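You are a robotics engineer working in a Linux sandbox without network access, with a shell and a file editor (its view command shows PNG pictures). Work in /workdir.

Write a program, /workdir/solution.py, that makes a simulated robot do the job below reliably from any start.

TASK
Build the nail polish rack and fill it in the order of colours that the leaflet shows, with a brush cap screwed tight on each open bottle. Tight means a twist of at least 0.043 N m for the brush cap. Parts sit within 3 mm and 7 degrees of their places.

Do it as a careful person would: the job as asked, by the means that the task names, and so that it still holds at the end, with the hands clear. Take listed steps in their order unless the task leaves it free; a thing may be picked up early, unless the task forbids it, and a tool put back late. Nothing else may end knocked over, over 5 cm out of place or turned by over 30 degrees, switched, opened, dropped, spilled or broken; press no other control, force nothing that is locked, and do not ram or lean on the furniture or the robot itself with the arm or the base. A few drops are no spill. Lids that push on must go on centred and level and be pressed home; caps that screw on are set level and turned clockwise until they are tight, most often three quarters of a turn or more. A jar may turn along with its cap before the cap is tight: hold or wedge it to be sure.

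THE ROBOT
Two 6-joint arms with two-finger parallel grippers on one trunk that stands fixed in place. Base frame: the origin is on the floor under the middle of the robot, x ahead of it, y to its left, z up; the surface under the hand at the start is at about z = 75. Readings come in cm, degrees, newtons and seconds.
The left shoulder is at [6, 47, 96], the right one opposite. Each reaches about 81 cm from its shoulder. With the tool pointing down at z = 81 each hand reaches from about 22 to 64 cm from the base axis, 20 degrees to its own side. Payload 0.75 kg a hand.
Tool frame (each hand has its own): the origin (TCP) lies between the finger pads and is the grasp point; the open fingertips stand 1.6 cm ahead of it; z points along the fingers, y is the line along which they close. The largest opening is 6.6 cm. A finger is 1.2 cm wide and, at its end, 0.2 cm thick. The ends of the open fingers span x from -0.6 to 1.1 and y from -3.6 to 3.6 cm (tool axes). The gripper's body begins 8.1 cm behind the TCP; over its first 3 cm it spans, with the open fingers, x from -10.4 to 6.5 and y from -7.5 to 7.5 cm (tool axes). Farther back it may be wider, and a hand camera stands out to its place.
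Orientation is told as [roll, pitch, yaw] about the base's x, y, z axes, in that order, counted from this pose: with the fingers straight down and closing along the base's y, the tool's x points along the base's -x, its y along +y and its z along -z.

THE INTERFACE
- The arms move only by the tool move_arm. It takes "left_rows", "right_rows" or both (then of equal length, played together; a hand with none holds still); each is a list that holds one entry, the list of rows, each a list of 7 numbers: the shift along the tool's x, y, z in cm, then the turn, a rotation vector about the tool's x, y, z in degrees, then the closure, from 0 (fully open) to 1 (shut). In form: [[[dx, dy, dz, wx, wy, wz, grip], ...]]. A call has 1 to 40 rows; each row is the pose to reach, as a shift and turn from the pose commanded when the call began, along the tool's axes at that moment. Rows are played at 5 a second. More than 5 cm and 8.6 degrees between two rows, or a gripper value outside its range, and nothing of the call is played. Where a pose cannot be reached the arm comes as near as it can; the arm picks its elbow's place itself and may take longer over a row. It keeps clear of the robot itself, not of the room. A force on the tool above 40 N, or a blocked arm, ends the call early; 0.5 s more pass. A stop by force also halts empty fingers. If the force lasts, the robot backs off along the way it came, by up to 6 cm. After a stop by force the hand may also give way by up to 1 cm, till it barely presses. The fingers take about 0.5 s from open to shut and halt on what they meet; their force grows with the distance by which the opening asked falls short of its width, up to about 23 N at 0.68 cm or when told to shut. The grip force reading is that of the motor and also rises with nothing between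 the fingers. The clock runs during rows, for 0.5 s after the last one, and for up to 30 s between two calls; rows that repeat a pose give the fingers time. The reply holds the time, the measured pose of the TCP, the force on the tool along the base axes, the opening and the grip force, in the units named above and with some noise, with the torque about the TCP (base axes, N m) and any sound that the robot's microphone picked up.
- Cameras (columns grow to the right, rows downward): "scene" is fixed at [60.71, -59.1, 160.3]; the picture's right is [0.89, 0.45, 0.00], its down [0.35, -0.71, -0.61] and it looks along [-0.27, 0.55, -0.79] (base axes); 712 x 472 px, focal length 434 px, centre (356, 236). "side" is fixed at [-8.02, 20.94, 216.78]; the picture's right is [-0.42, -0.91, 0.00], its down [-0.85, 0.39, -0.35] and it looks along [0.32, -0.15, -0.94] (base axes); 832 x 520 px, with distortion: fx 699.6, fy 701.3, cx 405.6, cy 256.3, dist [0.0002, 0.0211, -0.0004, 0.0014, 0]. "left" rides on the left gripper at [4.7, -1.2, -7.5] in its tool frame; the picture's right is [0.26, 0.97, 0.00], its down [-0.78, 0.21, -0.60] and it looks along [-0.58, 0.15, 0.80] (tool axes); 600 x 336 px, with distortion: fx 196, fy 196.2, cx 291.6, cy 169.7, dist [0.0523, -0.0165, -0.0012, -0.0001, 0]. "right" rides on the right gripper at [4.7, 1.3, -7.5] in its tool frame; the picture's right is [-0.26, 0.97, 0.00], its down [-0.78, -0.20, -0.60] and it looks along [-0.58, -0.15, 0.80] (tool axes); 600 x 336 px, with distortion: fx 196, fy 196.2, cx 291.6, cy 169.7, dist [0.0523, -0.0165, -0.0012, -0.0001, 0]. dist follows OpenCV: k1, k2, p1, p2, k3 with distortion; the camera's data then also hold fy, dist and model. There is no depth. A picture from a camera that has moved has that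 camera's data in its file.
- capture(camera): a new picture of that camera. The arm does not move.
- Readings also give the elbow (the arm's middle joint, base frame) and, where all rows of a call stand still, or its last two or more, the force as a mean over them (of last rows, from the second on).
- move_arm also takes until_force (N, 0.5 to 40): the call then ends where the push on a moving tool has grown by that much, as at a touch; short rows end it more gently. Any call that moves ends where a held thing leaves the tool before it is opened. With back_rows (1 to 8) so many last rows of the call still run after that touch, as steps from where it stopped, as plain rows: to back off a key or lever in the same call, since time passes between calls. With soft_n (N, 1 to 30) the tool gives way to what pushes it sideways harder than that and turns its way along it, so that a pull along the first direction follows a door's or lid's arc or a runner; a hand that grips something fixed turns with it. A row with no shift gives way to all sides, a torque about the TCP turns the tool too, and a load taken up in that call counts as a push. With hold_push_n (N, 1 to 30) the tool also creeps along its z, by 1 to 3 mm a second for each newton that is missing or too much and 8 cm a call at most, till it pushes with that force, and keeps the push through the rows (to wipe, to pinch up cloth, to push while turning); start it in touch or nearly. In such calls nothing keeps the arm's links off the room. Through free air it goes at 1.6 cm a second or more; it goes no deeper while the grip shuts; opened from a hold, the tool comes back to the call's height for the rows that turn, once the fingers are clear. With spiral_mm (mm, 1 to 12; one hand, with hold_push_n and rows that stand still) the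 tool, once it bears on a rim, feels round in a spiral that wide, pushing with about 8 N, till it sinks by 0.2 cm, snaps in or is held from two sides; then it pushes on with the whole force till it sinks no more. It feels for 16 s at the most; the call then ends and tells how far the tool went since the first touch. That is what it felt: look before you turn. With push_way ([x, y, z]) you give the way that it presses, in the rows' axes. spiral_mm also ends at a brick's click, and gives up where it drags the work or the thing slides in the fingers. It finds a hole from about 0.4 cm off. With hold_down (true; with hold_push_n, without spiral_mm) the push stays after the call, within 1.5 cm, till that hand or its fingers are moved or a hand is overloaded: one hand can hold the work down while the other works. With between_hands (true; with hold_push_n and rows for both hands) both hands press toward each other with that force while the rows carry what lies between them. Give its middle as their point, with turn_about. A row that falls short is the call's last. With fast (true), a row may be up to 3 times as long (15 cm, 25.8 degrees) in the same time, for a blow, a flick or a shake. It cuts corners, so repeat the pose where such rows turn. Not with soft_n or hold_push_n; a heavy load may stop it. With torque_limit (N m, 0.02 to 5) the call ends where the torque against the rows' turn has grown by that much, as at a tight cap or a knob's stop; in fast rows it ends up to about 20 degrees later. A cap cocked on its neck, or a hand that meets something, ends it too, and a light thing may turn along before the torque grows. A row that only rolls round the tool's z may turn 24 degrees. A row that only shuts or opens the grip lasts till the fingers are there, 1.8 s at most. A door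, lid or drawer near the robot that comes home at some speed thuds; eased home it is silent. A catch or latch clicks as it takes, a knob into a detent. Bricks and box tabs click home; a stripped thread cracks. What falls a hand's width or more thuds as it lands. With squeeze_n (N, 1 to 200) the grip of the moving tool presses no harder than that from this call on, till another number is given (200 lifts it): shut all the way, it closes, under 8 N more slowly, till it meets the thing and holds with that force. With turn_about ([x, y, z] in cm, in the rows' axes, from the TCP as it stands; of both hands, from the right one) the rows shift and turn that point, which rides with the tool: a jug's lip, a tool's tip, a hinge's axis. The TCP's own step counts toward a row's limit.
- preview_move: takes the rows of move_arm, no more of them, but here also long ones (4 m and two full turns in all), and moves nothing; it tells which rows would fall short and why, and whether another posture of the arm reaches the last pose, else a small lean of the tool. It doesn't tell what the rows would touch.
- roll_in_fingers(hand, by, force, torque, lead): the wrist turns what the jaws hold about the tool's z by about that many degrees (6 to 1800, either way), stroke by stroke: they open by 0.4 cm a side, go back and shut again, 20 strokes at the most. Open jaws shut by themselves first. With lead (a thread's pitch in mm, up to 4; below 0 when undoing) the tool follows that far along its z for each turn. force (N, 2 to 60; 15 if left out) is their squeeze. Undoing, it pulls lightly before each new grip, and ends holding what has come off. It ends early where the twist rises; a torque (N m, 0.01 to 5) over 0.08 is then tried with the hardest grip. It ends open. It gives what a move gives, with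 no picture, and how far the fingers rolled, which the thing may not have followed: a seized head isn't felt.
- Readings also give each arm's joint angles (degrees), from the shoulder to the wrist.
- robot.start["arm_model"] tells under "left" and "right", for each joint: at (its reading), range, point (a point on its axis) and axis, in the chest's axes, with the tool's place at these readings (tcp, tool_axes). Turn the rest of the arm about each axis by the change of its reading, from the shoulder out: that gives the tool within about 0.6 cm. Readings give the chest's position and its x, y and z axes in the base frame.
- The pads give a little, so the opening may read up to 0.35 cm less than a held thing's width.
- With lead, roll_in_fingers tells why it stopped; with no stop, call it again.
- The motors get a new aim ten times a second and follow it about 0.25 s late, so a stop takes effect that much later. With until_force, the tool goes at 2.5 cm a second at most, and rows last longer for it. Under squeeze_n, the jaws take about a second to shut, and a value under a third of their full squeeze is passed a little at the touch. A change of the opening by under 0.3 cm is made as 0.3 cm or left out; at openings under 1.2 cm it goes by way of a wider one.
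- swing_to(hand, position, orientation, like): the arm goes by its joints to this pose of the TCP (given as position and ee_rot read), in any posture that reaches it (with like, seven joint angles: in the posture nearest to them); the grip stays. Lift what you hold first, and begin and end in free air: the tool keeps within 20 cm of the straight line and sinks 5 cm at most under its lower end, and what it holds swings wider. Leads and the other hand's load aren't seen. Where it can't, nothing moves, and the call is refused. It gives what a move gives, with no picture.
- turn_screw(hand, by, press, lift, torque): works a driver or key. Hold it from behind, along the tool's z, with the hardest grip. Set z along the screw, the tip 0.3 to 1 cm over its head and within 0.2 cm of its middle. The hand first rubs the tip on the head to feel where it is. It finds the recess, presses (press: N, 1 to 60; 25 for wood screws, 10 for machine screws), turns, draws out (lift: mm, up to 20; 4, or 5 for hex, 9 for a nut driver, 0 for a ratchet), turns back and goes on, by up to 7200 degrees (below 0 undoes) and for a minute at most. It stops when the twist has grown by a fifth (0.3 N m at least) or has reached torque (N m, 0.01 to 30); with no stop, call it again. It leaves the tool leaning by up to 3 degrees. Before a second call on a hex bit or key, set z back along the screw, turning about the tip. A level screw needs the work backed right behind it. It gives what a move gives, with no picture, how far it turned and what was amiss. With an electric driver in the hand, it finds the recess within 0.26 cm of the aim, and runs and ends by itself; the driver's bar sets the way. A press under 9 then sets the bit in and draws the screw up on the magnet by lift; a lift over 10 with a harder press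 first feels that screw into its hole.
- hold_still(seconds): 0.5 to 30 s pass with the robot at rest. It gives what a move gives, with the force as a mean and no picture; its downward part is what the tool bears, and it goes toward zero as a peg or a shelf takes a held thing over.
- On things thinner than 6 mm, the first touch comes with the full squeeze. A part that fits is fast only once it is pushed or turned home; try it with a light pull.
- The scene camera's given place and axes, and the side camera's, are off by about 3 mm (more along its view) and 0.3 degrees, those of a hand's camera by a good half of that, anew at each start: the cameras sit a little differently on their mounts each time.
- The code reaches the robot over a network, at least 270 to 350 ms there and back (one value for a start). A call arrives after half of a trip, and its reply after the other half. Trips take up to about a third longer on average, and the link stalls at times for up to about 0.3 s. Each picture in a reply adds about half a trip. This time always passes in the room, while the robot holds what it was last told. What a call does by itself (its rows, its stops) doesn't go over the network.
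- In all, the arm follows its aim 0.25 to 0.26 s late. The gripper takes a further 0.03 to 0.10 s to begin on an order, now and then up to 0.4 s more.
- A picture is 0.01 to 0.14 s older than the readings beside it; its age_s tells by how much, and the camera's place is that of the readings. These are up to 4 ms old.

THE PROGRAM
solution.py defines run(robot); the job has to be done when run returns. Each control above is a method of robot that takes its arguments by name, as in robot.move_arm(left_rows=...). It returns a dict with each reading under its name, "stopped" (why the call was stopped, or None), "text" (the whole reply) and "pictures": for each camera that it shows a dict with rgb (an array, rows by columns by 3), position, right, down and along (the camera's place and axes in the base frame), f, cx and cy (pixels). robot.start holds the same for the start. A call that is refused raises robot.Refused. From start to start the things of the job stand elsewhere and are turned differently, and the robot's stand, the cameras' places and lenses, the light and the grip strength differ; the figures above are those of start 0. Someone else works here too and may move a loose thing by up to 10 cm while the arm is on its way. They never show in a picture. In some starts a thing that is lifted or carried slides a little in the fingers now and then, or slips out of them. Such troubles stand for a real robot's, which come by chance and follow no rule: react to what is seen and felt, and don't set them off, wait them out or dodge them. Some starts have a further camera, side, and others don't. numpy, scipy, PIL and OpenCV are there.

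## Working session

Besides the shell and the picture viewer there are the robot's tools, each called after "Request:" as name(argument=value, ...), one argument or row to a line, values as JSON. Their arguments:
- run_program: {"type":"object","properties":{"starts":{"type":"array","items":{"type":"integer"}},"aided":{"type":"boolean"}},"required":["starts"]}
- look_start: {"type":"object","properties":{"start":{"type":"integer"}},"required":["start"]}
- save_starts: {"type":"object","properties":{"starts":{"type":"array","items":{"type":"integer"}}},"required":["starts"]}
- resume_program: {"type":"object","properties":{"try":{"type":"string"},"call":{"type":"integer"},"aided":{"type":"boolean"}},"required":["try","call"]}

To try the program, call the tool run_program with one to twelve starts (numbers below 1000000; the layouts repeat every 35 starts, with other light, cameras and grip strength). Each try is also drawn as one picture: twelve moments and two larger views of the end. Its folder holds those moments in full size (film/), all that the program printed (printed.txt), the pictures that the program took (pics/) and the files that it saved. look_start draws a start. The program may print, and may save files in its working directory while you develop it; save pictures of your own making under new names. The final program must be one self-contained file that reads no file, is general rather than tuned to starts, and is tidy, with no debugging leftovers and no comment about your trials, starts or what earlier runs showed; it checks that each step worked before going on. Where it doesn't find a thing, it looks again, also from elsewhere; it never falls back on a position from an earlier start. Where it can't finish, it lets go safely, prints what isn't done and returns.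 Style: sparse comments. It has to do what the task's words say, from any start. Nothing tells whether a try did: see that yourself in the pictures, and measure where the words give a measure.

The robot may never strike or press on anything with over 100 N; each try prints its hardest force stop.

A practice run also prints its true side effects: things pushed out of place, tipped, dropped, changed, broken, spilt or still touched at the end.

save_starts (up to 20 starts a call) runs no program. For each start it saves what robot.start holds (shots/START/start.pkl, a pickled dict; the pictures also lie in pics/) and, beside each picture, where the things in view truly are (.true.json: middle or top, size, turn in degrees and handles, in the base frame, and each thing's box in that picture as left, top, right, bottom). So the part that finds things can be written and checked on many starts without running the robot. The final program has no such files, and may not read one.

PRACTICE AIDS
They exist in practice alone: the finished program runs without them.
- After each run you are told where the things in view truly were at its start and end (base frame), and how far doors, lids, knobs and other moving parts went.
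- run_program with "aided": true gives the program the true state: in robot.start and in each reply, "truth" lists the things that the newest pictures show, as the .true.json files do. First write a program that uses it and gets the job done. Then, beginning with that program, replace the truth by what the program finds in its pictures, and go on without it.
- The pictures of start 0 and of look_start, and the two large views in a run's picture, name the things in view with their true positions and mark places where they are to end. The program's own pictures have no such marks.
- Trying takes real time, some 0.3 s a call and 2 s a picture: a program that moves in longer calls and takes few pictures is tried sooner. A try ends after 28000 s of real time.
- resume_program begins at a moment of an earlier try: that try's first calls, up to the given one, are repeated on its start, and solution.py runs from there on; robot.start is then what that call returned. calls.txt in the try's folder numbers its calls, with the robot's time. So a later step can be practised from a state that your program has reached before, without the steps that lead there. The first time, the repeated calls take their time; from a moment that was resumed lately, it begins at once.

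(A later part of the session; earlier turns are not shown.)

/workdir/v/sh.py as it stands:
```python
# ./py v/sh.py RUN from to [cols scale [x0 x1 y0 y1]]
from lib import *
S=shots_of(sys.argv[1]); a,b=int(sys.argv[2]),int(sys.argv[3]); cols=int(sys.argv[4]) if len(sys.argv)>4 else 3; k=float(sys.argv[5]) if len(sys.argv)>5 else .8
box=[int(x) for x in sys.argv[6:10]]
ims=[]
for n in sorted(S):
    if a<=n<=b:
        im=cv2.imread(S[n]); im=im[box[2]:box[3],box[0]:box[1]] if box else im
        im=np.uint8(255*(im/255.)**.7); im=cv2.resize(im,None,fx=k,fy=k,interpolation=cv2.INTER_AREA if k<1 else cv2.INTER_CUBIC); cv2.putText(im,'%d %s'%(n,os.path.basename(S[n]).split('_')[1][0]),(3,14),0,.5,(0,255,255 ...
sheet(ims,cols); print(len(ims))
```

```bash
cd /workdir; cat parts/m_screw.py; cat parts/k_survey.py
```

```text
# ---------------------------------------------------------------- screwing a cap on

PITCH, CAP_WIDTH, GRIP_HEIGHT, HOVER = 0.33, 1.65, CAP_SEAT + 1.55, 3.6
ROLL_LIMIT, LEAST_TURN, NEARLY_HOME, MOST_TURN = 146, 300, 630, 1500
SCREW_SQUEEZE, TIGHT = 19, 0.06
LOWERING = np.array([0, 1, 0, 0, 0, 0])


class Twister:
    """A hand that stands straight over a bottle and rolls about the bottle's axis, feeling the twist step by step."""

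    def __init__(self, world, bottle):
        self.world, self.bottle = world, bottle
        self.arm = world.nearest_first(bottle.at)[0]
        self.caps = [cap for cap in world.all('cap') if cap.holder is bottle]
        self.idle, self.felt = [], [0.0]

    def joints(self, roll, away=(0, 0, 0)):
        """Joint angles with the wrist on the bottle's axis, at a roll, and the fingertips round the cap."""
        at = apply(self.bottle.T, (0, 0, NECK_TOP))
        at[2] = self.bottle.place.T[2, 3] + GRIP_HEIGHT
        tips, yaw = pose(ry(-PAD_X / (HAND + TIP) / RAD)) @ shift(-PAD_X, 0, -TIP), 0
        for _ in range(3):
            q = self.arm.solve(pose(rz(yaw) @ FINGERS_DOWN, at + away) @ tips)
            if q is None:
                raise Failed(f'the hand does not reach over the {self.bottle}')
            yaw += wrap(q[5] - roll)
        return q

    def tool(self, roll, height=0.0):
        return self.arm.pose_of(self.joints(roll, height * UP))

    def opening(self, roll):
        solids = self.world.obstacles(without=[self.bottle, *self.caps])
        return next((width for width in (4.2, 3.4) if clearance(solids, self.tool(roll), width) > 0.1), 2.8)

    def feel_friction(self):
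        for roll in range(10, 60, 10):
            self.arm.sweep([self.joints(roll - ROLL_LIMIT, HOVER * UP)])
            self.idle.append(self.arm.torque)
        log('idle', np.array(self.idle))  #dbg

    def grip(self, roll):
        """True if the cap is between the fingers."""
        arm = self.arm
        arm.sweep([self.joints(roll, HOVER * UP)])
        if abs(arm.width - self.opening(roll)) > 0.3:
            arm.open_to(self.opening(roll))
        self.world.track(self.bottle, self.world.look(arm), 0.1)
        arm.line(self.tool(roll, 1.4), 0.5)
        if arm.miss(self.tool(roll, 1.4))[2] > 0.8:
            return False
        arm.trim(self.tool(roll, 1.4), 0.1, weights=(1, 1, 0.15))
        arm.line(self.tool(roll), 0.35)
        log('twister', arm.miss(self.tool(roll)), arm.width, state(arm))  #dbg
        return arm.shut_on(CAP_WIDTH, SCREW_SQUEEZE)

    def is_tight(self):
        """The fewer readings speak for it, the higher they have to be."""
        return any(sum(self.felt[-count:]) > TIGHT * np.sqrt(8 * count) for count in range(2, 9))

    def stride(self):
        if max(self.felt[-2:]) > 0.8 * TIGHT:
            return 8
        return 49 if self.bottle.turned < NEARLY_HOME else 18

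    def roll(self, sense):
        """Roll while bearing down, so that the bottle stays in its pocket, till the cap is tight or the wrist is at its end."""
        arm = self.arm
        away, width = arm.miss(self.tool(arm.q[5]))[2] * UP, arm.width
        while sense * arm.q[5] < ROLL_LIMIT - 5 and arm.width > width - 0.15 and not self.is_tight():
            start, by = arm.q[5], sense * min(self.stride(), ROLL_LIMIT - sense * arm.q[5])
            turns = np.linspace(0, by, int(abs(by) / 7.5) + 2)[1:]
            path = [self.joints(start + turned, away - PITCH * turned / 360 * UP) for turned in turns]
            if arm.follow(path, False, arm.bearing(arm.T[:3, 3], 2), LOWERING)['stopped']:
                return
            away = away - PITCH * by / 360 * UP - 0.4 * arm.miss(self.tool(arm.q[5])) * (1, 1, 0)
            away[:2] = np.clip(away[:2], -0.3, 0.3)
            self.bottle.turned = max(self.bottle.turned + by, 0)
            if sense > 0:
                self.felt.append(arm.torque - np.median(self.idle))
                self.idle += [arm.torque] * bool(self.felt[-1] < TIGHT)
            log('rolled', arm.q[5], self.bottle.turned, 'felt %.3f tq %.3f' % (self.felt[-1], arm.torque), away, arm.miss(self.tool(arm.q[5])), state(arm))  #dbg

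    def stroke(self, sense):
        arm = self.arm
        if self.grip(-sense * ROLL_LIMIT):
            self.roll(sense)
        held = abs(arm.width - CAP_WIDTH) < 0.45
        arm.release(min(self.opening(arm.q[5]), 3.4))
        arm.line(self.tool(arm.q[5], HOVER), 0.7)
        if not held:
            raise Lost(self.bottle, 'has no cap where the fingers feel for it')

    def join(self, joined):
        """Count the bottle and its cap as one thing, or as two again."""
        if self.caps:
            self.bottle.shape = BOTTLE[joined]
            self.world.things = [thing for thing in self.world.things if thing not in self.caps] + self.caps * (not joined)

    def tighten(self):
        """Turn the cap stroke by stroke till it resists with more than the twist that is asked for."""
        bottle = self.bottle
        for _ in range(9):
            self.stroke(1)
            self.join(True)
            checkpoint('stroke')  #dbg
            if self.is_tight() and bottle.turned > LEAST_TURN:
                return
            if self.is_tight():
                # A cap that binds this early is cocked.
                self.felt = [0.0]
                self.stroke(-1)
            elif bottle.turned > MOST_TURN:
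                break
        raise Failed(f'the cap on the {bottle} does not tighten')


def screw(world, bottle):
    hand = Twister(world, bottle)
    world.park(hand.arm.other)
    world.go(hand.arm, hand.joints(-ROLL_LIMIT, HOVER * UP))
    hand.feel_friction()
    try:
        hand.tighten()
    except Failed:
        hand.join(False)
        raise


# ---------------------------------------------------------------- the first look round

ON_TABLE, LEAFLET_SPREAD = (1, 1, 0.02, 0.03, 0.03, 2), (1, 1, 0.3, 0.5, 1, 1.5)
HEAP = np.array([4, -27, 0])
# Beyond the workplace stand other people's things.
CLUTTER = np.array([solid((36, 90), both(120), (0, 22)), solid((-25, 36), (60, 120), (0, 12)), solid((-25, 36), (-120, -66), (0, 10))])


def find_tray(world, tray, side, views):
    plan = Plan((44, 0), 62, TRAY_TOP, 0.5)
    slopes = plan.slopes(views, 0.6) * (plan.points[..., 1:2] * side > -2)
    return world.settle(tray, [T for _, T in scan(plan, slopes, TRAY_PATTERN, range(-8, 9, 2), 2)], ON_TABLE, views, 0.4)


def find_base(world, base, views, near, reach):
    plan = Plan(near, reach + 14, TABLE + 2 * BASE_TOP, 0.25)
    found = scan(plan, plan.slopes(views, 0.3), BASE_PATTERN, range(0, 360, 4), 2)
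    reverse = shift(0, 2 * ROW_Y, 0) @ pose(rz(180))
    guesses = [shift(0, 0, -BASE_TOP) @ T @ way for _, T in found for way in (pose(), reverse)]
    if any(thing.holder is base for thing in world.things):
        guesses += [shift(x, y, 0) @ base.T for x, y in itertools.product((-1.5, 0, 1.5), repeat=2)]
    return world.settle(base, guesses, (0.6, 0.6, 0.02, 0.03, 0.03, 3), views)


def find_tier(world, tier, views, near, reach):
    plan = Plan(near, reach + 10, TRAY_TOP + 1.4, 0.2)
    others = Solids([(t.T, t.shape.solids) for t in world.all('tier')])
    if all(side.place for side in world.all('side')):
        seats = [world.all('base')[0].T @ tier_pose(row) for row in (-1, 0, 1)]
        if world.settle(tier, [T for T in seats if others.distance(T[None, :3, 3])[0] > 0], (0.4, 0.4, 0.6, 5, 4, 2), views):
            return True
    for _, T in scan(plan, plan.slopes(views, 0.25), TIER_PATTERN, range(0, 180, 3), 9):
        T[2, 3] = ground(world, apply(T, [(-5, 0, 0), (5, 0, 0)])).mean() + 0.8
        if others.distance(apply(T, [(-6, 0, 0), (0, 0, 0), (6, 0, 0)])).min() > 0.8:
            if world.settle(tier, [T], (0.3, 0.3, 0.3, 4, 4, 2), views):
                return True
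    return False


def find_side(world, side, views):
    guesses = [holder.T @ local for holder, local in side_stands(world, side)]
    return world.settle(side, guesses, (0.4, 0.15, 0.1, 1, 1, 1), views, 0.35)


def find(world, thing, views, near, reach):
    """Search the pictures for a thing within some reach of a point."""
    if thing.kind == 'base':
        return find_base(world, thing, views, near, reach)
    thing.put(NOWHERE, ROUGHLY)
    if thing.kind == 'tier':
        found = find_tier(world, thing, views, near, reach)
    elif thing.kind == 'side':
        found = find_side(world, thing, views)
    else:
        found = find_small(world, thing, views, near, reach)
    if not found:
        thing.put(NOWHERE, ROUGHLY)
    log('find', str(thing), found, thing.at, angle(thing.T[:3, 2], UP))  #dbg
    return found


def seek(world, thing, reach=11):
    """Look for a thing round where it was last seen, then with the other hand, then everywhere. True if it was found."""
    if thing.kind != 'base':
        thing.vanish()
    near = thing.last_seen if thing.missing else thing.at
    world.unseen.append((shift(near[0], near[1], TABLE), np.array([solid(both(40), both(40), (0, 9))])))
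    try:
        arms, views = world.nearest_first(near), []
        rounds = [(arms[0], near, reach, 4), (arms[0], near, reach + 10, 6), (arms[1], near, reach + 10, 5)]
        rounds += [(arm, world.middle + HEAP * (1, -np.sign(SHOULDER[arm.name][1]), 1), 30, 10) for arm in arms]
        for arm, middle, half, count in rounds:
            points = patch(middle, both(half), both(half), 3).reshape(-1, 3)
            world.park(arm.other)
            views += cover(world, arm, points[points[:, 0] > world.edge], count)
            if find(world, thing, views, middle, half):
                return True
    finally:
        world.unseen.pop()
    return False


def find_again(world, thing):
    """Take a better look at where a thing was; if it is not there, search for it."""
    if not thing.missing:
        arm, was, views = world.nearest_first(thing.at)[0], thing.T, []
        world.open_up(arm)
        world.park(arm.other)
        for _ in range(2):
            if world.turn_to(arm, thing, views):
                views += world.look(arm, but=thing)
        if views and thing.kind == 'cap' and abs(was[2, 2]) < 0.5 and not find(world, thing, views, thing.middle, 3):
            thing.put(was, ROUGHLY)
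        if views and confirm(world, thing, views, (0.6, 0.6, 0.4, 6, 6, 12)):
            if gap(was, thing.T)[0] < 0.4:
                thing.least_support = max(thing.least_support - 0.08, 0.3)
            if thing.place and not thing.place.holds(thing):
                thing.place = None
            return
        if thing.kind == 'tier' and any(other.holder is thing for other in world.things):
            return
        if thing.kind == 'cap' and not thing.place:
            thing.mirages.append(thing.T)
    for cap in world.all('cap'):
        if cap.holder is thing:
            cap.place = None
            cap.vanish()
    thing.place, thing.identified = None, thing.identified and thing.tight
    seek(world, thing)


def glance(world, arm, q):
    world.go(arm, q)
    view = arm.look()
    for kind in ('base', 'tray', 'tier', 'side'):
        for mark in world.all(kind):
            world.track(mark, [view], max(0.6 - mark.least_support, 0))
    return view


def towards(arm, point):
    return unit((SHOULDER[arm.name] - point) * (1, 1, 0))


def learn_arm(world, arm, mark):
    """Look at one thing with the wrist turned in several ways."""
    views = []
    for distance, roll in ((32, 0), (32, 70), (30, 140), (28, -130), (28, -60)):
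        solids = world.obstacles(arm)
        for share, lean in itertools.product((1, 0.75), (0.5, 0.8, 0.2, 1.2)):
            q = world.viewpoint(arm, solids, mark.at, distance, UP + lean * towards(arm, mark.at), roll * share)
            if q is not None:
                views.append(glance(world, arm, q))
                if len(views) < 4:
                    world.find_fingers(arm, views[-1])
                break
    return views


def cover(world, arm, points, count, distance=25):
    """Pictures that between them show each of the points from several sides."""
    world.open_up(arm)
    points = points.reshape(-1, 3)
    solids, view = world.obstacles(arm), copy.copy(arm.look())
    view.arm, options = None, []
    for target, lean, roll in itertools.product(points[::len(points) // 30 + 1], (0, 0.5), range(0, 360, 45)):
        q = world.viewpoint(arm, solids, target, distance, UP + lean * towards(arm, target), roll)
        if q is not None:
            view.given = arm.pose_of(q) @ arm.eye
            seen, ray = apply(inv(view.given), points), unit(points - view.given[:3, 3])
            far = np.linalg.norm(seen, axis=1)
            good = view.shows(view.pixels(seen)) * (seen[:, 2] > 0.55 * far) * (distance / far) ** 2 * -ray[:, 2]
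            options.append((q, good[:, None, None] * (np.eye(3) - ray[:, None] * ray[:, :, None])))
    known, chosen, views = np.tile(0.1 * np.eye(3), (len(points), 1, 1)), [], []
    for _ in range(min(count, len(options))):
        k = np.argmin([np.linalg.inv(known + more).trace(axis1=1, axis2=2).sum() for _, more in options])
        q, more = options.pop(k)
        known += more
        chosen.append(q)
    while chosen:
        with contextlib.suppress(Failed):
            views.append(glance(world, arm, chosen.pop(np.argmin([np.abs(q - arm.q).max() for q in chosen]))))
    return views


def face_leaflet(world, arm, leaflet, asides):
    target, front = apply(leaflet.T, MAP_MIDDLE), leaflet.T[:3, 2]
    solids, views = world.obstacles(arm), []
    for aside in asides:
        for distance, rise, roll in itertools.product((17, 20, 24, 28), (0.3, 0.8, 1.5), (0, 180, 45, -45, 90, -90, 135, -135)):
            q = world.viewpoint(arm, solids, target, distance, front + rise * UP + aside * EY, roll, 2)
            if q is not None:
                views.append(glance(world, arm, q))
                break
    return views


def find_workplace(world):
    """Find the trays and the base from afar; if need be, with the arms swung aside and their cameras too."""
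    left, right = (world.add('tray', TRAY[name], NOWHERE, ON_TABLE) for name in ('left', 'right'))
    base = world.add('base', BASE, NOWHERE, ON_TABLE)
    for swing in (0, 35, -35):
        for arm in world.arms.values():
            arm.sweep([world.raised(arm, arm.q, 6), PARKED[arm.name] + np.sign(SHOULDER[arm.name][1]) * swing * np.eye(6)[0]])
        views = world.fixed_views() + [arm.look() for arm in world.arms.values() if swing]
        if find_tray(world, left, 1, views) and find_tray(world, right, -1, views):
            world.middle = (left.at + right.at) / 2
            if find_base(world, base, views, world.middle, 12):
                return base
    raise Failed('the base and the trays are not in sight')


def find_order(world, leaflet, views):
    left, right = world.arms.values()
    for arm, asides in ((right, (0.3, -0.3)), (right, (0, 0.6)), (left, (0, 0.3, 0.6))):
        views += face_leaflet(world, arm, leaflet, asides)
        world.settle(leaflet, [leaflet.T], LEAFLET_SPREAD, views, 0.3)
        order = read_leaflet(leaflet, views)
        if order:
            return order
    raise Failed('the leaflet cannot be read')


def survey(world):
    """Find everything, and learn from it where the hands truly are. Gives each colour's pocket."""
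    left, right = world.arms.values()
    base, trays = find_workplace(world), world.all('tray')
    middle = world.middle
    world.unseen = [(shift(middle), np.array([solid((-25, 50), both(75), (0, 10))]))]
    leaflet = world.add('leaflet', LEAFLET, flat(middle[0] + 18.4, middle[1], TABLE + 0.4, -90) @ pose(rx(60)), LEAFLET_SPREAD)
    parts = [world.expect(kind, shape, trays[0].at) for kind, shape in [('tier', TIER)] * 3 + [('side', SIDE)] * 2]

    views = learn_arm(world, left, base) + cover(world, left, patch(trays[0].at, (-18, 24), (-14, 16), 3), 5)
    for part in parts:
        find(world, part, views[-5:] if part.kind == 'tier' else views, trays[0].at, 20)
    learn_white(world, left, views)
    world.park(left)

    others, views = views, learn_arm(world, right, base)
    world.settle(leaflet, [leaflet.T], LEAFLET_SPREAD, others + views, 0.3)
    views += cover(world, right, patch(middle, (-21, 29), (-54, -2), 3), 12)
    learn_white(world, right, views)
    order = find_order(world, leaflet, views)
    world.edge = find_table_edge(world, others + views)
    find_dryer(world, views)
    heap = middle + HEAP
    bottles = [world.expect('bottle', BOTTLE[True], heap, colour) for colour in PAINTS]
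    for bottle in bottles:
        find(world, bottle, views, heap, 32)
    for thing in parts + bottles:
        if thing.missing:
            seek(world, thing, 20)
    for cap in [world.expect('cap', CAP, heap) for bottle in bottles if bottle.shape is BOTTLE[False] and not bottle.missing]:
        if not find(world, cap, views, heap, 32):
            seek(world, cap, 20)
    world.unseen = [(shift(middle), CLUTTER)]
    world.park(right)
    world.views = others, views  #dbg
    return order
```

```bash
cd /workdir; cat parts/h_small.py parts/b_shapes.py parts/d_palette.py
```

```text
# ---------------------------------------------------------------- finding bottles and caps

def patch(middle, x, y, step, z=TRAY_TOP + 1):
    steps = [np.arange(low, high + 0.01, step) for low, high in (x, y)]
    return np.dstack([*np.meshgrid(middle[0] + steps[0], middle[1] + steps[1], indexing='ij'), np.full([len(s) for s in steps], z)])


def learn_white(world, arm, views):
    """The colour of the bare table in this arm's camera."""
    solids = Solids([(t.T, t.shape.solids) for t in world.things])
    points = patch(world.middle, (-18, 17), (-45, 45), 1.5, TABLE).reshape(-1, 3)
    points, colours = points[solids.distance(points) > 1.5], []
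    for view in views:
        at, _, shown = view.spots(points)
        colours.append(view.rgb[at][shown & ~solids.hide(view.T[:3, 3], points)])
    arm.white = np.median(np.vstack(colours), 0).astype(np.float32)


def ground(world, points):
    """Height of the table, or of a tray, the base or a seated tier, under each point."""
    height = np.full(points.shape[:-1], TABLE)
    for thing in world.all('tray') + world.all('base'):
        plate = thing.shape.solids[0]
        inside = (np.abs((points - thing.at) @ thing.T[:3, :2]) < plate[3:5] - 0.1).all(-1)
        height[inside] = TABLE + 2 * plate[5]
    for tier in world.all('tier'):
        if tier.place:
            inside = (np.abs((points - tier.at) @ tier.T[:3, :2]) < TIER.solids[0, 3:5]).all(-1)
            height[inside & (points[..., 2] > tier.at[2])] = tier.at[2] + TIER.solids[0, 5]
    return height


def sighted(world, thing, view, points):
    """As View.spots; but a black cap shows only where the table is behind it, not the robot's dark stand."""
    at, far, shown = view.spots(points)
    if thing.kind == 'cap':
        eye = view.T[:3, 3]
        shown &= eye[0] + (points[:, 0] - eye[0]) * (eye[2] - TABLE) / np.maximum(eye[2] - points[:, 2], 0.1) > world.edge + 0.2
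    return at, far, shown


def blobs(world, thing, views, grid, free, count=5):
    """Points of a level grid that have the thing's colour from all sides, best first."""
    total, weight = 0, 0.3
    points, worth = grid.reshape(-1, 3), verdicts(thing.colour)[thing.shape.paints[0]]
    for view in views:
        at, far, shown = sighted(world, thing, view, points)
        value = worth[view.tones[at]]
        doubtful = shown & (cv2.dilate((value > 0.3).astype(np.uint8).reshape(grid.shape[:2]), np.ones((3, 3))).ravel() > 0)
        if doubtful.any():
            shown[doubtful] = ~world.blockers(view).hide(view.T[:3, 3], points[doubtful])
        good = shown * np.clip(25 / far, 0, 1.3) ** 2
        total, weight = total + good * np.maximum(value, -0.3), weight + good
    score = cv2.blur(np.float32(total / weight).reshape(grid.shape[:2]), (3, 3)) * free
    found = []
    while len(found) < count and score.max() > 0.12:
        at = grid[np.unravel_index(score.argmax(), score.shape)]
        found.append(at)
        score[np.linalg.norm(grid - at, axis=2) < 2.3] = 0
    return found


def best_views(world, thing, views, point, count=8):
    """The views that show a point best, with their weights."""
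    points = point + 0.9 * np.vstack([np.eye(3), -np.eye(3)[:2]])
    weights = []
    for view in views:
        _, far, shown = sighted(world, thing, view, points)
        weights.append((shown & ~world.blockers(view).hide(view.T[:3, 3], points, 1.5)).mean() ** 2 * min(25 / far[0], 1.5) ** 1.5)
    return [(views[k], weights[k]) for k in np.argsort(weights)[::-1][:count] if weights[k] > 0.1]


class Hunt:
    """Search for the pose in which a bottle or cap covers its own colours in all views."""

    def __init__(self, world, shape, worth, views):
        self.world, self.shape, self.worth, self.views = world, shape, worth, views
        self.middle = shape.solids[0, :3]
        parts = [skin_of(s * (1, 1, 1, 0.9, 0.9, 0.93, 0.9))[::2] for s in shape.solids]
        self.points, self.hull = np.vstack(parts) - self.middle, shape.skin[::3] - self.middle
        self.paint = np.repeat(shape.paints, [len(p) for p in parts])
        self.weight = np.concatenate([np.full(len(p), (0.3, 1, 0.6)[k] / len(p)) for p, k in zip(parts, shape.paints)])

    def rested(self, R, at):
        hull = self.hull @ R.transpose(0, 2, 1) + at[:, None]
        return at + (ground(self.world, hull) - hull[..., 2]).max(1)[:, None] * UP

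    def score(self, R, at):
        points, total = self.points @ R.transpose(0, 2, 1) + at[:, None], 0
        for view, weight in self.views:
            spots, _, shown = view.spots(points)
            total = total + weight * (self.worth[self.paint, view.tones[spots]] * shown) @ self.weight
        return total / (0.3 + sum(weight for _, weight in self.views))

    def score_of(self, T):
        return self.score(T[None, :3, :3], apply(T, self.middle)[None])[0]

    def run(self, near, turns):
        random = np.random.default_rng(2)
        spots = patch(near, both(0.8), both(0.8), 0.4, near[2]).reshape(-1, 3)
        R, at = np.repeat(turns, len(spots), 0), np.tile(spots, (len(turns), 1))
        for size in (1, 0.7, 0.45, 0.25, 0):
            at = self.rested(R, at)
            score = self.score(R, at) - 0.03 * np.minimum(np.abs(R[:, 2]).sum(1) - 1, 0.3)
            best = np.argsort(-score)[:8]
            kept = np.tile(best, 20)
            moves = random.standard_normal((len(kept), 6)) * size * (0.25, 0.25, 0, 9, 9, 12) * (np.arange(len(kept)) >= 8)[:, None]
            moves[1::2, 3:5] = 0
            R, at = Rotation.from_rotvec(moves[:, 3:] * RAD).as_matrix() @ R[kept], at[kept] + moves[:, :3]
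        return float(score[best[0]]), pose(R[0], at[0]) @ shift(-self.middle)


STANDING = np.array([rz(a) for a in range(0, 90, 15)])
LYING = [np.array([rz(a + b) @ ry(90) for a in (-30, -15, 0, 15, 30, 45)]) for b in SQUARE]


def pin_down(world, thing, views, near, stand=None):
    """Fit a bottle or a cap near a point, or in a stand. Gives its merit, its shape, its pose and the views that show it."""
    views, worth, found, best = best_views(world, thing, views, near), verdicts(thing.colour), [], (0,)
    if not views:
        return best
    for shape in [thing.shape] if thing.identified else BOTTLE.values():
        hunt = Hunt(world, shape, worth, views)
        if stand is None:
            tried = [(*hunt.run(near, turns), hunt) for turns in LYING + [STANDING] * (thing.kind == 'bottle')]
            found += sorted(tried, key=lambda f: -f[0])[:3]
        else:
            found.append((hunt.score_of(stand), stand, hunt))
    top, views = max(f[0] for f in found), [view for view, _ in views[:6]]
    for _, T, hunt in [f for f in found if f[0] > max(top - 0.4 * abs(top), -0.15)]:
        thing.shape = hunt.shape
        thing.put(T, ROUGHLY)
        match = world.match(thing, views)
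        if match:
            T = thing.T @ twist(np.median(match.error.reshape(-1, 6), 0))
            score = hunt.score_of(T) + 0.2 * (stand is not None)
            log('     pinned', str(thing), top, score, match.support)  #dbg
            if score > 0.05 and match.support > (0.62 if thing.kind == 'cap' else 0.55 - 0.1 * score):
                best = max(best, (score + match.support, hunt.shape, T, views), key=lambda b: b[0])
    thing.put(NOWHERE, ROUGHLY)
    return best


def stands_for(world, thing):
    """The poses in which a cap stands in the tray or in a bottle, or a bottle in a pocket."""
    if thing.kind == 'cap':
        necks = [b.T @ shift(0, 0, CAP_SEAT + 0.5) for b in world.all('bottle') if b.place and b.shape is BOTTLE[False]]
        return [world.all('tray')[1].T @ shift(p) for p in STANDS] + necks
    return [t.T @ shift(k * POCKET_PITCH, 0, 0.8 - POCKET_DEPTH) for t in world.all('tier') if t.place for k in (-1, 0, 1)]


def is_like(A, B):
    return norm(apply(A, 1.7 * UP) - apply(B, 1.7 * UP)) < 1.2 and angle(A[:3, 2], B[:3, 2]) < 25


def find_small(world, thing, views, near, reach):
    """Search for a bottle or a cap: in its stands, on the table and on the rack. True if it was found."""
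    is_cap, best = thing.kind == 'cap', (0,)
    solids = Solids([(t.T, t.shape.solids[t.kind in ('tray', 'base'):]) for t in world.things])
    spots = [(T[:3, 3] + 1.7 * UP, T) for T in stands_for(world, thing) if solids.distance(T[None, :3, 3] + 1.7 * UP)[0] > 0.3]
    rack = Solids([(world.all('base')[0].T, np.array([solid(both(11), both(10), both(30))]))])
    grids = [patch(near, both(reach), both(reach), 0.4, TABLE + (1.2 if is_cap else 1.9))]
    grids.append(patch(world.all('base')[0].at, both(13), both(13), 0.4, TABLE + 20))
    grids[1][..., 2] = ground(world, grids[1]) + (0.9 if is_cap else 1.4)
    for grid in grids:
        free = solids.distance(grid.reshape(-1, 3)).reshape(grid.shape[:2]) > 0.4
        free &= (grid[..., 0] > max(world.edge - 0.5, 21 * is_cap)) & (grid is grids[0] or grid[..., 2] > TABLE + 2.2)
        spots += [(p, None) for p in blobs(world, thing, views, grid, free)]
    for spot, stand in spots:
        merit, *found = pin_down(world, thing, views, spot, stand) if np.abs(spot - near)[:2].max() < reach + 1 else (0,)
        if found and not any(is_like(found[1], T) for T in thing.mirages):
            # The shadows in the rack look much like caps.
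            best = max(best, (merit - 0.4 * (is_cap and rack.distance(spot[None])[0] < 0), *found), key=lambda b: b[0])
        if best[0] > 1.1:
            break
    if best[0]:
        _, thing.shape, T, views = best
        thing.put(T, ROUGHLY)
        thing.identified = True
        world.track(thing, views, -0.1)
    return best[0] > 0


# ---------------------------------------------------------------- shapes

TABLE, TRAY_TOP, TRAY_HALF = 75.0, 75.6, (15.0, 14.0)
SLOT_X, SLOT_Y, BASE_TOP = 8.2, (-3.85, 6.25), 0.75
ROW_PITCH, ROW_RISE, POCKET_PITCH = 4.7, 2.6, 4.8
SIDE_STEP, TAB_HALF, TAB_HEIGHT, SIDE_FOOT, TONGUE_HALF = 0.4, 0.8, 1.4, -3.4, 5.0
POCKET_DEPTH = 1.2
BODY_HALF, BODY_HEIGHT, BODY_CORNER = 1.35, 3.55, 0.35
NECK_RADIUS, BORE_RADIUS, NECK_TOP = 0.6, 0.35, 4.8
CAP_RADIUS, CAP_TOP_RADIUS, CAP_LENGTH, BRUSH_TIP, CAP_SEAT = 0.9, 0.78, 3.4, -2.4, 3.7
BRIGHTER, DARKER, EITHER = 1, -1, 2
ALL_ROUND, SQUARE = range(0, 360, 15), (0, 90, 180, 270)


class Shape:
    """Solids (middle, half size, radius of the upright corners) and points along the edges that show."""

    def __init__(self, solids, edges, paints=()):
        self.solids, self.edges, self.paints = np.array(solids, float), np.vstack(edges), paints
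        self.skin = np.vstack([skin_of(s) for s in self.solids])


def solid(x, y, z, corner=0.0):
    return [*np.mean([x, y, z], 1), *np.ptp([x, y, z], axis=1) / 2, corner]


def rod(radius, z, x=0.0, y=0.0):
    return solid((x - radius, x + radius), (y - radius, y + radius), z, radius)


def skin_of(s, step=0.7):
    """Points all over the surface of a solid."""
    step = max(step, s[3:6].max() / 10)
    grid = np.stack(np.meshgrid(*[np.linspace(-1, 1, 2 + int(2 * h / step)) for h in s[3:6]]), -1).reshape(-1, 3)
    points = grid[np.abs(grid).max(1) > 0.999] * s[3:6]
    core = np.clip(points[:, :2], s[6] - s[3:5], s[3:5] - s[6])
    out = points[:, :2] - core
    points[:, :2] = core + unit(out) * np.minimum(np.linalg.norm(out, axis=1, keepdims=True), s[6])
    return points + s[:3]


def edge(a, b, face, other, step, radius=0.0, crease=0, outline=EITHER, paint=0):
    """Points along an edge between two faces. crease and outline tell how the inner side compares
    with the outer one when both faces show, or only one; paint is the kind of colour inside."""
    a, b = np.array(a, float), np.array(b, float)
    length = norm(b - a)
    trim = min(0.12, length / 4)
    count = max(1, round((length - 2 * trim) / step))
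    share = (trim + (np.arange(count) + 0.5) / count * (length - 2 * trim)) / length
    rows = np.empty((count, 16))
    rows[:, :3] = a + share[:, None] * (b - a)
    rows[:, 3:] = [*unit(b - a), *face, *other, 0, crease, outline, paint]
    rows[:, 12] = np.interp(share, (0, 1), np.broadcast_to(radius, 2))
    return rows


def rim(x, y, z, step, facing=1, hole=False, **looks):
    """The four edges of a level rectangle."""
    corners = [(x[0], y[0], z), (x[1], y[0], z), (x[1], y[1], z), (x[0], y[1], z)]
    walls = np.array([-EY, EX, EY, -EX]) * (-1 if hole else 1)
    return np.vstack([edge(corners[i], corners[(i + 1) % 4], facing * UP, walls[i], step, **looks) for i in range(4)])


def uprights(x, y, z, step, **looks):
    return np.vstack([edge((x * i, y * j, z[0]), (x * i, y * j, z[1]), EX * i, EY * j, step, **looks)
                      for i in (-1, 1) for j in (-1, 1)])


def ring(radius, z, count, facing=1, hole=False, **looks):
    rows = []
    for a in np.arange(count) * 360 / count:
        out, along = heading(a), heading(a + 90) * 0.01
        at = out * radius + z * UP
        rows.append(edge(at - along, at + along, facing * UP, -out if hole else out, 1, **looks))
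    return np.vstack(rows)


def hole(x, y, z, step):
    return rim(x, y, z, step, hole=True, crease=BRIGHTER, outline=BRIGHTER)


def both(h):
    return -h, h


def base_shape():
    x, y = both(10), both(8.8)
    slots = [hole((s - 0.33, s + 0.33), SLOT_Y, BASE_TOP, 0.35) for s in both(SLOT_X)]
    return Shape([solid(x, y, both(BASE_TOP))],
                 slots + [rim(x, y, BASE_TOP, 0.6, crease=BRIGHTER), rim(x, y, -BASE_TOP, 0.9, -1, outline=DARKER)])


def tray_shape(fittings):
    x, y = both(TRAY_HALF[0]), both(TRAY_HALF[1])
    return Shape([solid(x, y, (-0.6, 0)), *fittings],
                 [rim(x, y, 0, 0.7, outline=DARKER), rim(x, y, -0.6, 0.7, -1, outline=DARKER)])


def tier_shape():
    x, y = both(9.4), both(2.1)
    pockets = [hole((c - 1.4, c + 1.4), both(1.4), 0.8, 0.35) for c in (-POCKET_PITCH, 0, POCKET_PITCH)]
    holes = [hole((c - 0.35, c + 0.35), both(0.85), 0.8, 0.3) for c in both(SLOT_X)]
    return Shape([solid(x, y, both(0.8))],
                 pockets + holes + [rim(x, y, 0.8, 0.5, crease=BRIGHTER), rim(x, y, -0.8, 0.9, -1)])


def side_shape():
    x, end = both(0.3), 1.5 * ROW_PITCH
    solids = [solid(x, both(TONGUE_HALF), (-4.4, SIDE_FOOT))]
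    path = [(-TONGUE_HALF, -4.4), (-TONGUE_HALF, SIDE_FOOT), (-end, SIDE_FOOT)]
    for row in (-1, 0, 1):
        y, z = row * ROW_PITCH, SIDE_STEP + row * ROW_RISE
        solids += [solid(x, (y - ROW_PITCH / 2, y + ROW_PITCH / 2), (SIDE_FOOT, z)),
                   solid(x, (y - TAB_HALF, y + TAB_HALF), (z, z + TAB_HEIGHT))]
        path += [(y - ROW_PITCH / 2, z), (y - TAB_HALF, z), (y - TAB_HALF, z + TAB_HEIGHT),
                 (y + TAB_HALF, z + TAB_HEIGHT), (y + TAB_HALF, z), (y + ROW_PITCH / 2, z)]
    path += [(end, SIDE_FOOT), (TONGUE_HALF, SIDE_FOOT), (TONGUE_HALF, -4.4)]
    edges = []
    for a, b in zip(path, path[1:] + path[:1]):
        out = unit(np.array([0, a[1] - b[1], b[0] - a[0]]))
        edges += [edge((0.3 * s, *a), (0.3 * s, *b), out, s * EX, 0.35, crease=EITHER) for s in (-1, 1)]
    return Shape(solids, edges)


def cap_parts(z):
    top, looks = z + CAP_LENGTH, dict(outline=DARKER, paint=2)
    wall = uprights(0, 0, (z, top), 0.16, radius=(CAP_RADIUS, CAP_TOP_RADIUS), **looks)
    return [rod(CAP_RADIUS, (z, top))], [wall, ring(CAP_TOP_RADIUS, top, 18, **looks), ring(CAP_RADIUS, z, 18, -1, **looks)]


def cap_shape():
    solids, edges = cap_parts(0)
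    brush = uprights(0, 0, (BRUSH_TIP, BRUSH_TIP + 1), 0.13, radius=(0.12, 0.18), outline=DARKER)
    return Shape(solids + [rod(0.17, (BRUSH_TIP, 0))], edges + [brush], (2, 0))


def bottle_shape(capped):
    core = BODY_HALF - BODY_CORNER
    solids = [solid(both(BODY_HALF), both(BODY_HALF), (0, BODY_HEIGHT), BODY_CORNER)]
    edges = [uprights(core, core, (0.25, BODY_HEIGHT - 0.2), 0.2, radius=BODY_CORNER, paint=1)]
    for (z, r, facing), a in itertools.product(((0.2, 0.2, -1), (BODY_HEIGHT - 0.12, 0.12, 1)), SQUARE):
        middle, along = heading(a) * (BODY_HALF - r) + z * UP, heading(a + 90) * core
        edges.append(edge(middle - along, middle + along, facing * UP, heading(a), 0.2, radius=r, paint=1))
    if capped:
        more, others = cap_parts(CAP_SEAT)
        return Shape(solids + more, edges + others, (1, 2))
    edges += [ring(BORE_RADIUS, NECK_TOP, 12, hole=True, crease=BRIGHTER, outline=BRIGHTER), ring(NECK_RADIUS, NECK_TOP, 16),
              uprights(0, 0, (BODY_HEIGHT + 0.25, NECK_TOP), 0.2, radius=NECK_RADIUS)]
    return Shape(solids + [rod(NECK_RADIUS, (BODY_HEIGHT, NECK_TOP))], edges, (1, 0))


def leaflet_shape():
    x, y = both(21), (0, 30)
    solids = [solid(x, y, (-0.6, -0.1)), solid(both(16), y, (-13, -0.1))]
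    return Shape(solids, [rim(x, y, 0, 0.8, crease=EITHER), rim(*MAP, 0, 0.3, crease=DARKER)])


def dryer_shape():
    x, y, corner = 9.5, 10.7, 4.5
    edges = [uprights(x - corner, y - corner, (1.5, 6.5), 0.5, radius=corner)]
    for a, (half, other) in zip(SQUARE, ((x, y), (y, x)) * 2):
        for z, radius, facing in ((1.2, 1.2, -1), (6.2, 2.8, 1)):
            middle, along = heading(a) * (half - radius) + z * UP, heading(a + 90) * (other - corner)
            edges.append(edge(middle - along, middle + along, facing * UP, heading(a), 0.5, radius=radius))
    return Shape([solid(both(x), both(y), (0, 7.4), corner), solid(both(x - 0.9), both(y - 0.9), (7.4, 9.3), corner)], edges)


MAP, MAP_MIDDLE, MAP_PITCH = ((6.5, 14.15), (1.6, 8.35)), np.array([10.32, 5.4, 0]), np.array([1.83, 1.8, 0])
BASE, TIER, SIDE, CAP = base_shape(), tier_shape(), side_shape(), cap_shape()
LEAFLET, DRYER = leaflet_shape(), dryer_shape()
BOTTLE = {capped: bottle_shape(capped) for capped in (False, True)}
HOLDERS = [(x, -11.05) for x in both(7.6)]
STANDS = [(11.45, y, 2.7) for y in (-10.5, -3.5, 3.5, 10.5)]
TRAY = {'left': tray_shape([solid((x - 5.8, x + 5.8), (y + 0.35 * s, y + s), (0, 1.1)) for x, y in HOLDERS for s in (-1, 1)]),
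        'right': tray_shape([rod(1.25, (0, z), x, y) for x, y, z in STANDS])}


# ---------------------------------------------------------------- colours

# Each colour as a share of the table's, and between which brightnesses it shows.
TINTS = {'red': (1, 0.25, 0.24, 0.26, 1.05), 'orange': (1, 0.53, 0.14, 0.33, 1.25), 'yellow': (1, 0.87, 0.18, 0.33, 1.3),
         'green': (0.47, 1, 0.47, 0.2, 1.0), 'teal': (0.36, 0.9, 1, 0.28, 1.25), 'blue': (0.29, 0.44, 1, 0.22, 1.1),
         'purple': (0.69, 0.39, 1, 0.19, 0.95), 'pink': (1, 0.62, 0.86, 0.34, 1.3), 'brown': (1, 0.67, 0.53, 0.13, 0.66),
         'black': (0.8, 0.84, 1, 0.08, 0.42), 'white': (0.8, 0.86, 1, 0.55, 1.7),
         'table': (1, 1, 1, 0.42, 1.3), 'tray': (1, 0.8, 0.65, 0.42, 0.98), 'wood': (1, 0.93, 0.82, 0.5, 1.3)}
WARMER = {'black': 2.0, 'brown': 1.6, 'tray': 0.4}
BLUR = {'brown': (0.9, 1.2, 1), 'tray': (0.7, 1, 1)}
GLOSSES = (0, 1), (0.006, 0.6), (0.015, 0.4), (0.03, 0.25), (0.06, 0.15), (0.1, 0.08)
TONE = {name: k for k, name in enumerate(TINTS)}
PAINTS, GROUND = list(TINTS)[:9], [TONE['table'], TONE['tray'], TONE['wood']]
TONE_LOW, TONE_CELL, TONE_CELLS = np.array([-1.3, -1.3, -2.6]), np.array([0.04, 0.04, 0.1]), (74, 80, 34)


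def tone_cell(shares):
    """Cell of a colour in the space of two hues and brightness."""
    r, g, b = np.moveaxis(np.log(shares + 0.08), -1, 0)
    cell = ((np.stack([r - g, g - b, (r + g + b) / 3], -1) - TONE_LOW) / TONE_CELL).astype(np.int32)
    return np.ravel_multi_index(np.moveaxis(cell, -1, 0), TONE_CELLS, mode='clip').astype(np.int32)


def palette():
    """For each cell, how likely it is each of the colours, in shade, gloss and warm reflected light."""
    table = []
    for name, (*tint, dim, bright) in TINTS.items():
        count = np.zeros(np.prod(TONE_CELLS), np.float32)
        light = np.geomspace(dim, bright, 40)[:, None]
        shade = np.interp(light, (dim, bright), (1, 0.1))
        for (gloss, weight), warmth in itertools.product(GLOSSES if name in PAINTS else ((0, 3),), np.linspace(0, 1, 6)):
            warm = 1 - warmth * WARMER.get(name, 1) * np.array([0, 0.1, 0.22]) * shade
            mirrored = gloss * (np.array([0.7, 0.8, 1]) + warmth * shade * (0.4, 0.2, -0.15))
            np.add.at(count, tone_cell(((light * tint * warm) ** 2.2 + mirrored) ** (1 / 2.2)), weight)
        blur = BLUR.get(name, (1.5, 2, 1) if name in PAINTS else (1.1, 1.1, 1))
        table.append(gaussian_filter(count.reshape(TONE_CELLS), blur).ravel())
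    table = np.array(table).T
    return table / (table.sum(1, keepdims=True) + 0.002)


PALETTE = palette()


@functools.cache
def verdicts(colour):
    """How much each cell speaks for the neck or brush, the body of this colour, and the cap."""
    worth = np.zeros((3, len(TINTS)), np.float32)
    worth[:, GROUND] = -1
    worth[0, [TONE['white'], TONE['black']]] = 1, 0.3
    worth[2, [TONE['black'], TONE['brown'], TONE['white']]] = 1, 0.4, 0.1
    if colour:
        worth[1, [TONE['white'], TONE['black'], TONE[colour]]] = -0.1, -0.15, 1
        worth[[0, 2], TONE[colour]] = -0.2
    return worth @ PALETTE.T
```

```bash
cd /workdir; ./lg 049_start47 'TROUBLE|LEG cap|END cap|screwed|stopped|find cap|surveyed' | cut -c1-200 | head -70
```

```text
find cap True [33.14 -22.32 76.45] 91.45
find cap True [53.53 -16.74 76.87] 108.27
find cap True [53.15 -22.86 76.55] 90.59
find cap True [50.39 -42.96 76.6 ] 91.76
== ck 68 surveyed t=180 cpu=23
TROUBLE the tier does not take the yellow bottle 467
 #539 stopped: stopped in row 6 (right hand): the held thing left the tool; the commanded pose is now the measured one
TROUBLE the orange bottle has slipped out of the fingers 540
TROUBLE the red bottle is not where it was 628
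LEG cap right 2.93 2.93 True w 1.70 tilts 38.90 52.29 [.28 2.9 .6 2.9 ] [32.68 -23.98 76.41] 91.40
END cap [.13 -.15 -.11] 2.99 
== ck 725 screwed t=1504 cpu=59
LEG cap right .88 6.16 False w 1.70 tilts 4.17 22.50 [.44 3.5 .32 2.4 ] [53.62 -15.16 76.3 ] 108.33
END cap [-.53 -.28 -.45] 4.39 
LEG cap right 2.68 2.68 True w 1.70 tilts 48.46 43.74 [.27 2.9 .6 2.9 ] [40.73 -29.53 76. ] 93.46
END cap [-.09 .07 -.15] 1.50 
== ck 837 screwed t=1752 cpu=73
LEG cap right 2.12 7.43 False w 1.70 tilts .48 .00 [.15 2.5 .34 2.4 ] [51.64 -22.11 76.51] 90.48
END cap [-.02 -.18 -.26] 2.71 
LEG cap right 2.76 2.76 True w 1.70 tilts 47.59 44.64 [.25 2.9 .6 2.9 ] [41.25 -29.43 76.19] 92.59
END cap [.11 .02 .02] 2.17 
== ck 959 screwed t=2013 cpu=83
LEG cap right 3.44 3.44 ROUGH False w 4.70 tilts 12.00 10.34 [.31 5.9 .35 5.4 ] [49.3 -41.66 76.54] 91.73
find cap False [. . -100.] .00
find cap False [. . -100.] .00
find cap False [. . -100.] .00
find cap False [. . -100.] .00
find cap False [. . -100.] .00
TROUBLE the cap is not where it was 1056
find cap False [. . -100.] .00
find cap False [. . -100.] .00
find cap False [. . -100.] .00
find cap True [31.22 4.61 82.9 ] 57.09
LEG cap left 9.04 9.04 ROUGH False w 2.92 tilts 26.67 6.34 [-.07 3.72 -.3 3.62] [30.26 3.55 83.82] 57.09
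TROUBLE the cap is not where it was 1122
find cap False [. . -100.] .00
find cap False [. . -100.] .00
find cap False [. . -100.] .00
find cap False [. . -100.] .00
find cap False [. . -100.] .00
TROUBLE the cap is missing 1212
find cap False [. . -100.] .00
find cap False [. . -100.] .00
find cap False [. . -100.] .00
find cap False [. . -100.] .00
find cap False [. . -100.] .00
TROUBLE the cap is missing 1296
find cap False [. . -100.] .00
find cap False [. . -100.] .00
find cap False [. . -100.] .00
find cap False [. . -100.] .00
find cap True [50.36 -46.48 74.73] 64.62
LEG cap right 8.33 8.33 ROUGH False w 3.75 tilts 26.67 41.43 [.34 5.55 -.25 4.95] [48.95 -45.87 75.46] 64.62
TROUBLE the cap is not where it was 1384
find cap False [. . -100.] .00
LEG cap right 11.17 11.17 ROUGH False w 5.82 tilts 33.43 36.06 [-.2 6.6 -.14 6.52] [48.6 -45.83 75.52] 60.51
TROUBLE the cap is not where it was 1397
find cap False [. . -100.] .00
LEG cap right 9.39 9.39 ROUGH False w 4.35 tilts 26.67 33.92 [.15 5.15 -.2 5.55] [48.85 -45.86 75.75] 69.40
TROUBLE the cap is not where it was 1417
find cap False [. . -100.] .00
LEG cap right 9.95 9.95 ROUGH False w 3.83 tilts 33.43 43.70 [.28 5.63 -.17 5.03] [48.76 -45.85 75.68] 58.28
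TROUBLE the cap is not where it was 1430
find cap False [. . -100.] .00
find cap False [. . -100.] .00
find cap False [. . -100.] .00
find cap True [30.6 1.73 83.44] 100.91
LEG cap right 8.42 8.42 ROUGH False w 2.37 tilts 26.67 33.71 [.37 4.17 -.15 3.07] [29.92 3.25 83.12] 100.91
TROUBLE the cap is not where it was 1494
find cap False [. . -100.] .00
```

```bash
cd /workdir; ./lc 049_start47 'LEG cap right 3.44' 8 | cut -c1-500;  ./py v/sh.py 049_start47 959 1000 4 0.6
```

```text
LEG cap right 3.44 3.44 ROUGH False w 4.70 tilts 12.00 10.34 [.31 5.9 .35 5.4 ] [49.3 -41.66 76.54] 91.73| ends .67 12.00 .61 -10.59| cap b2.5 n65 s0.67 x3 | ends .73 12.00 .60 .00| cap b1.2 n66 s0.73 x2 
rough 4.70 .00
find cap False [. . -100.] .00
find cap False [. . -100.] .00
15
```

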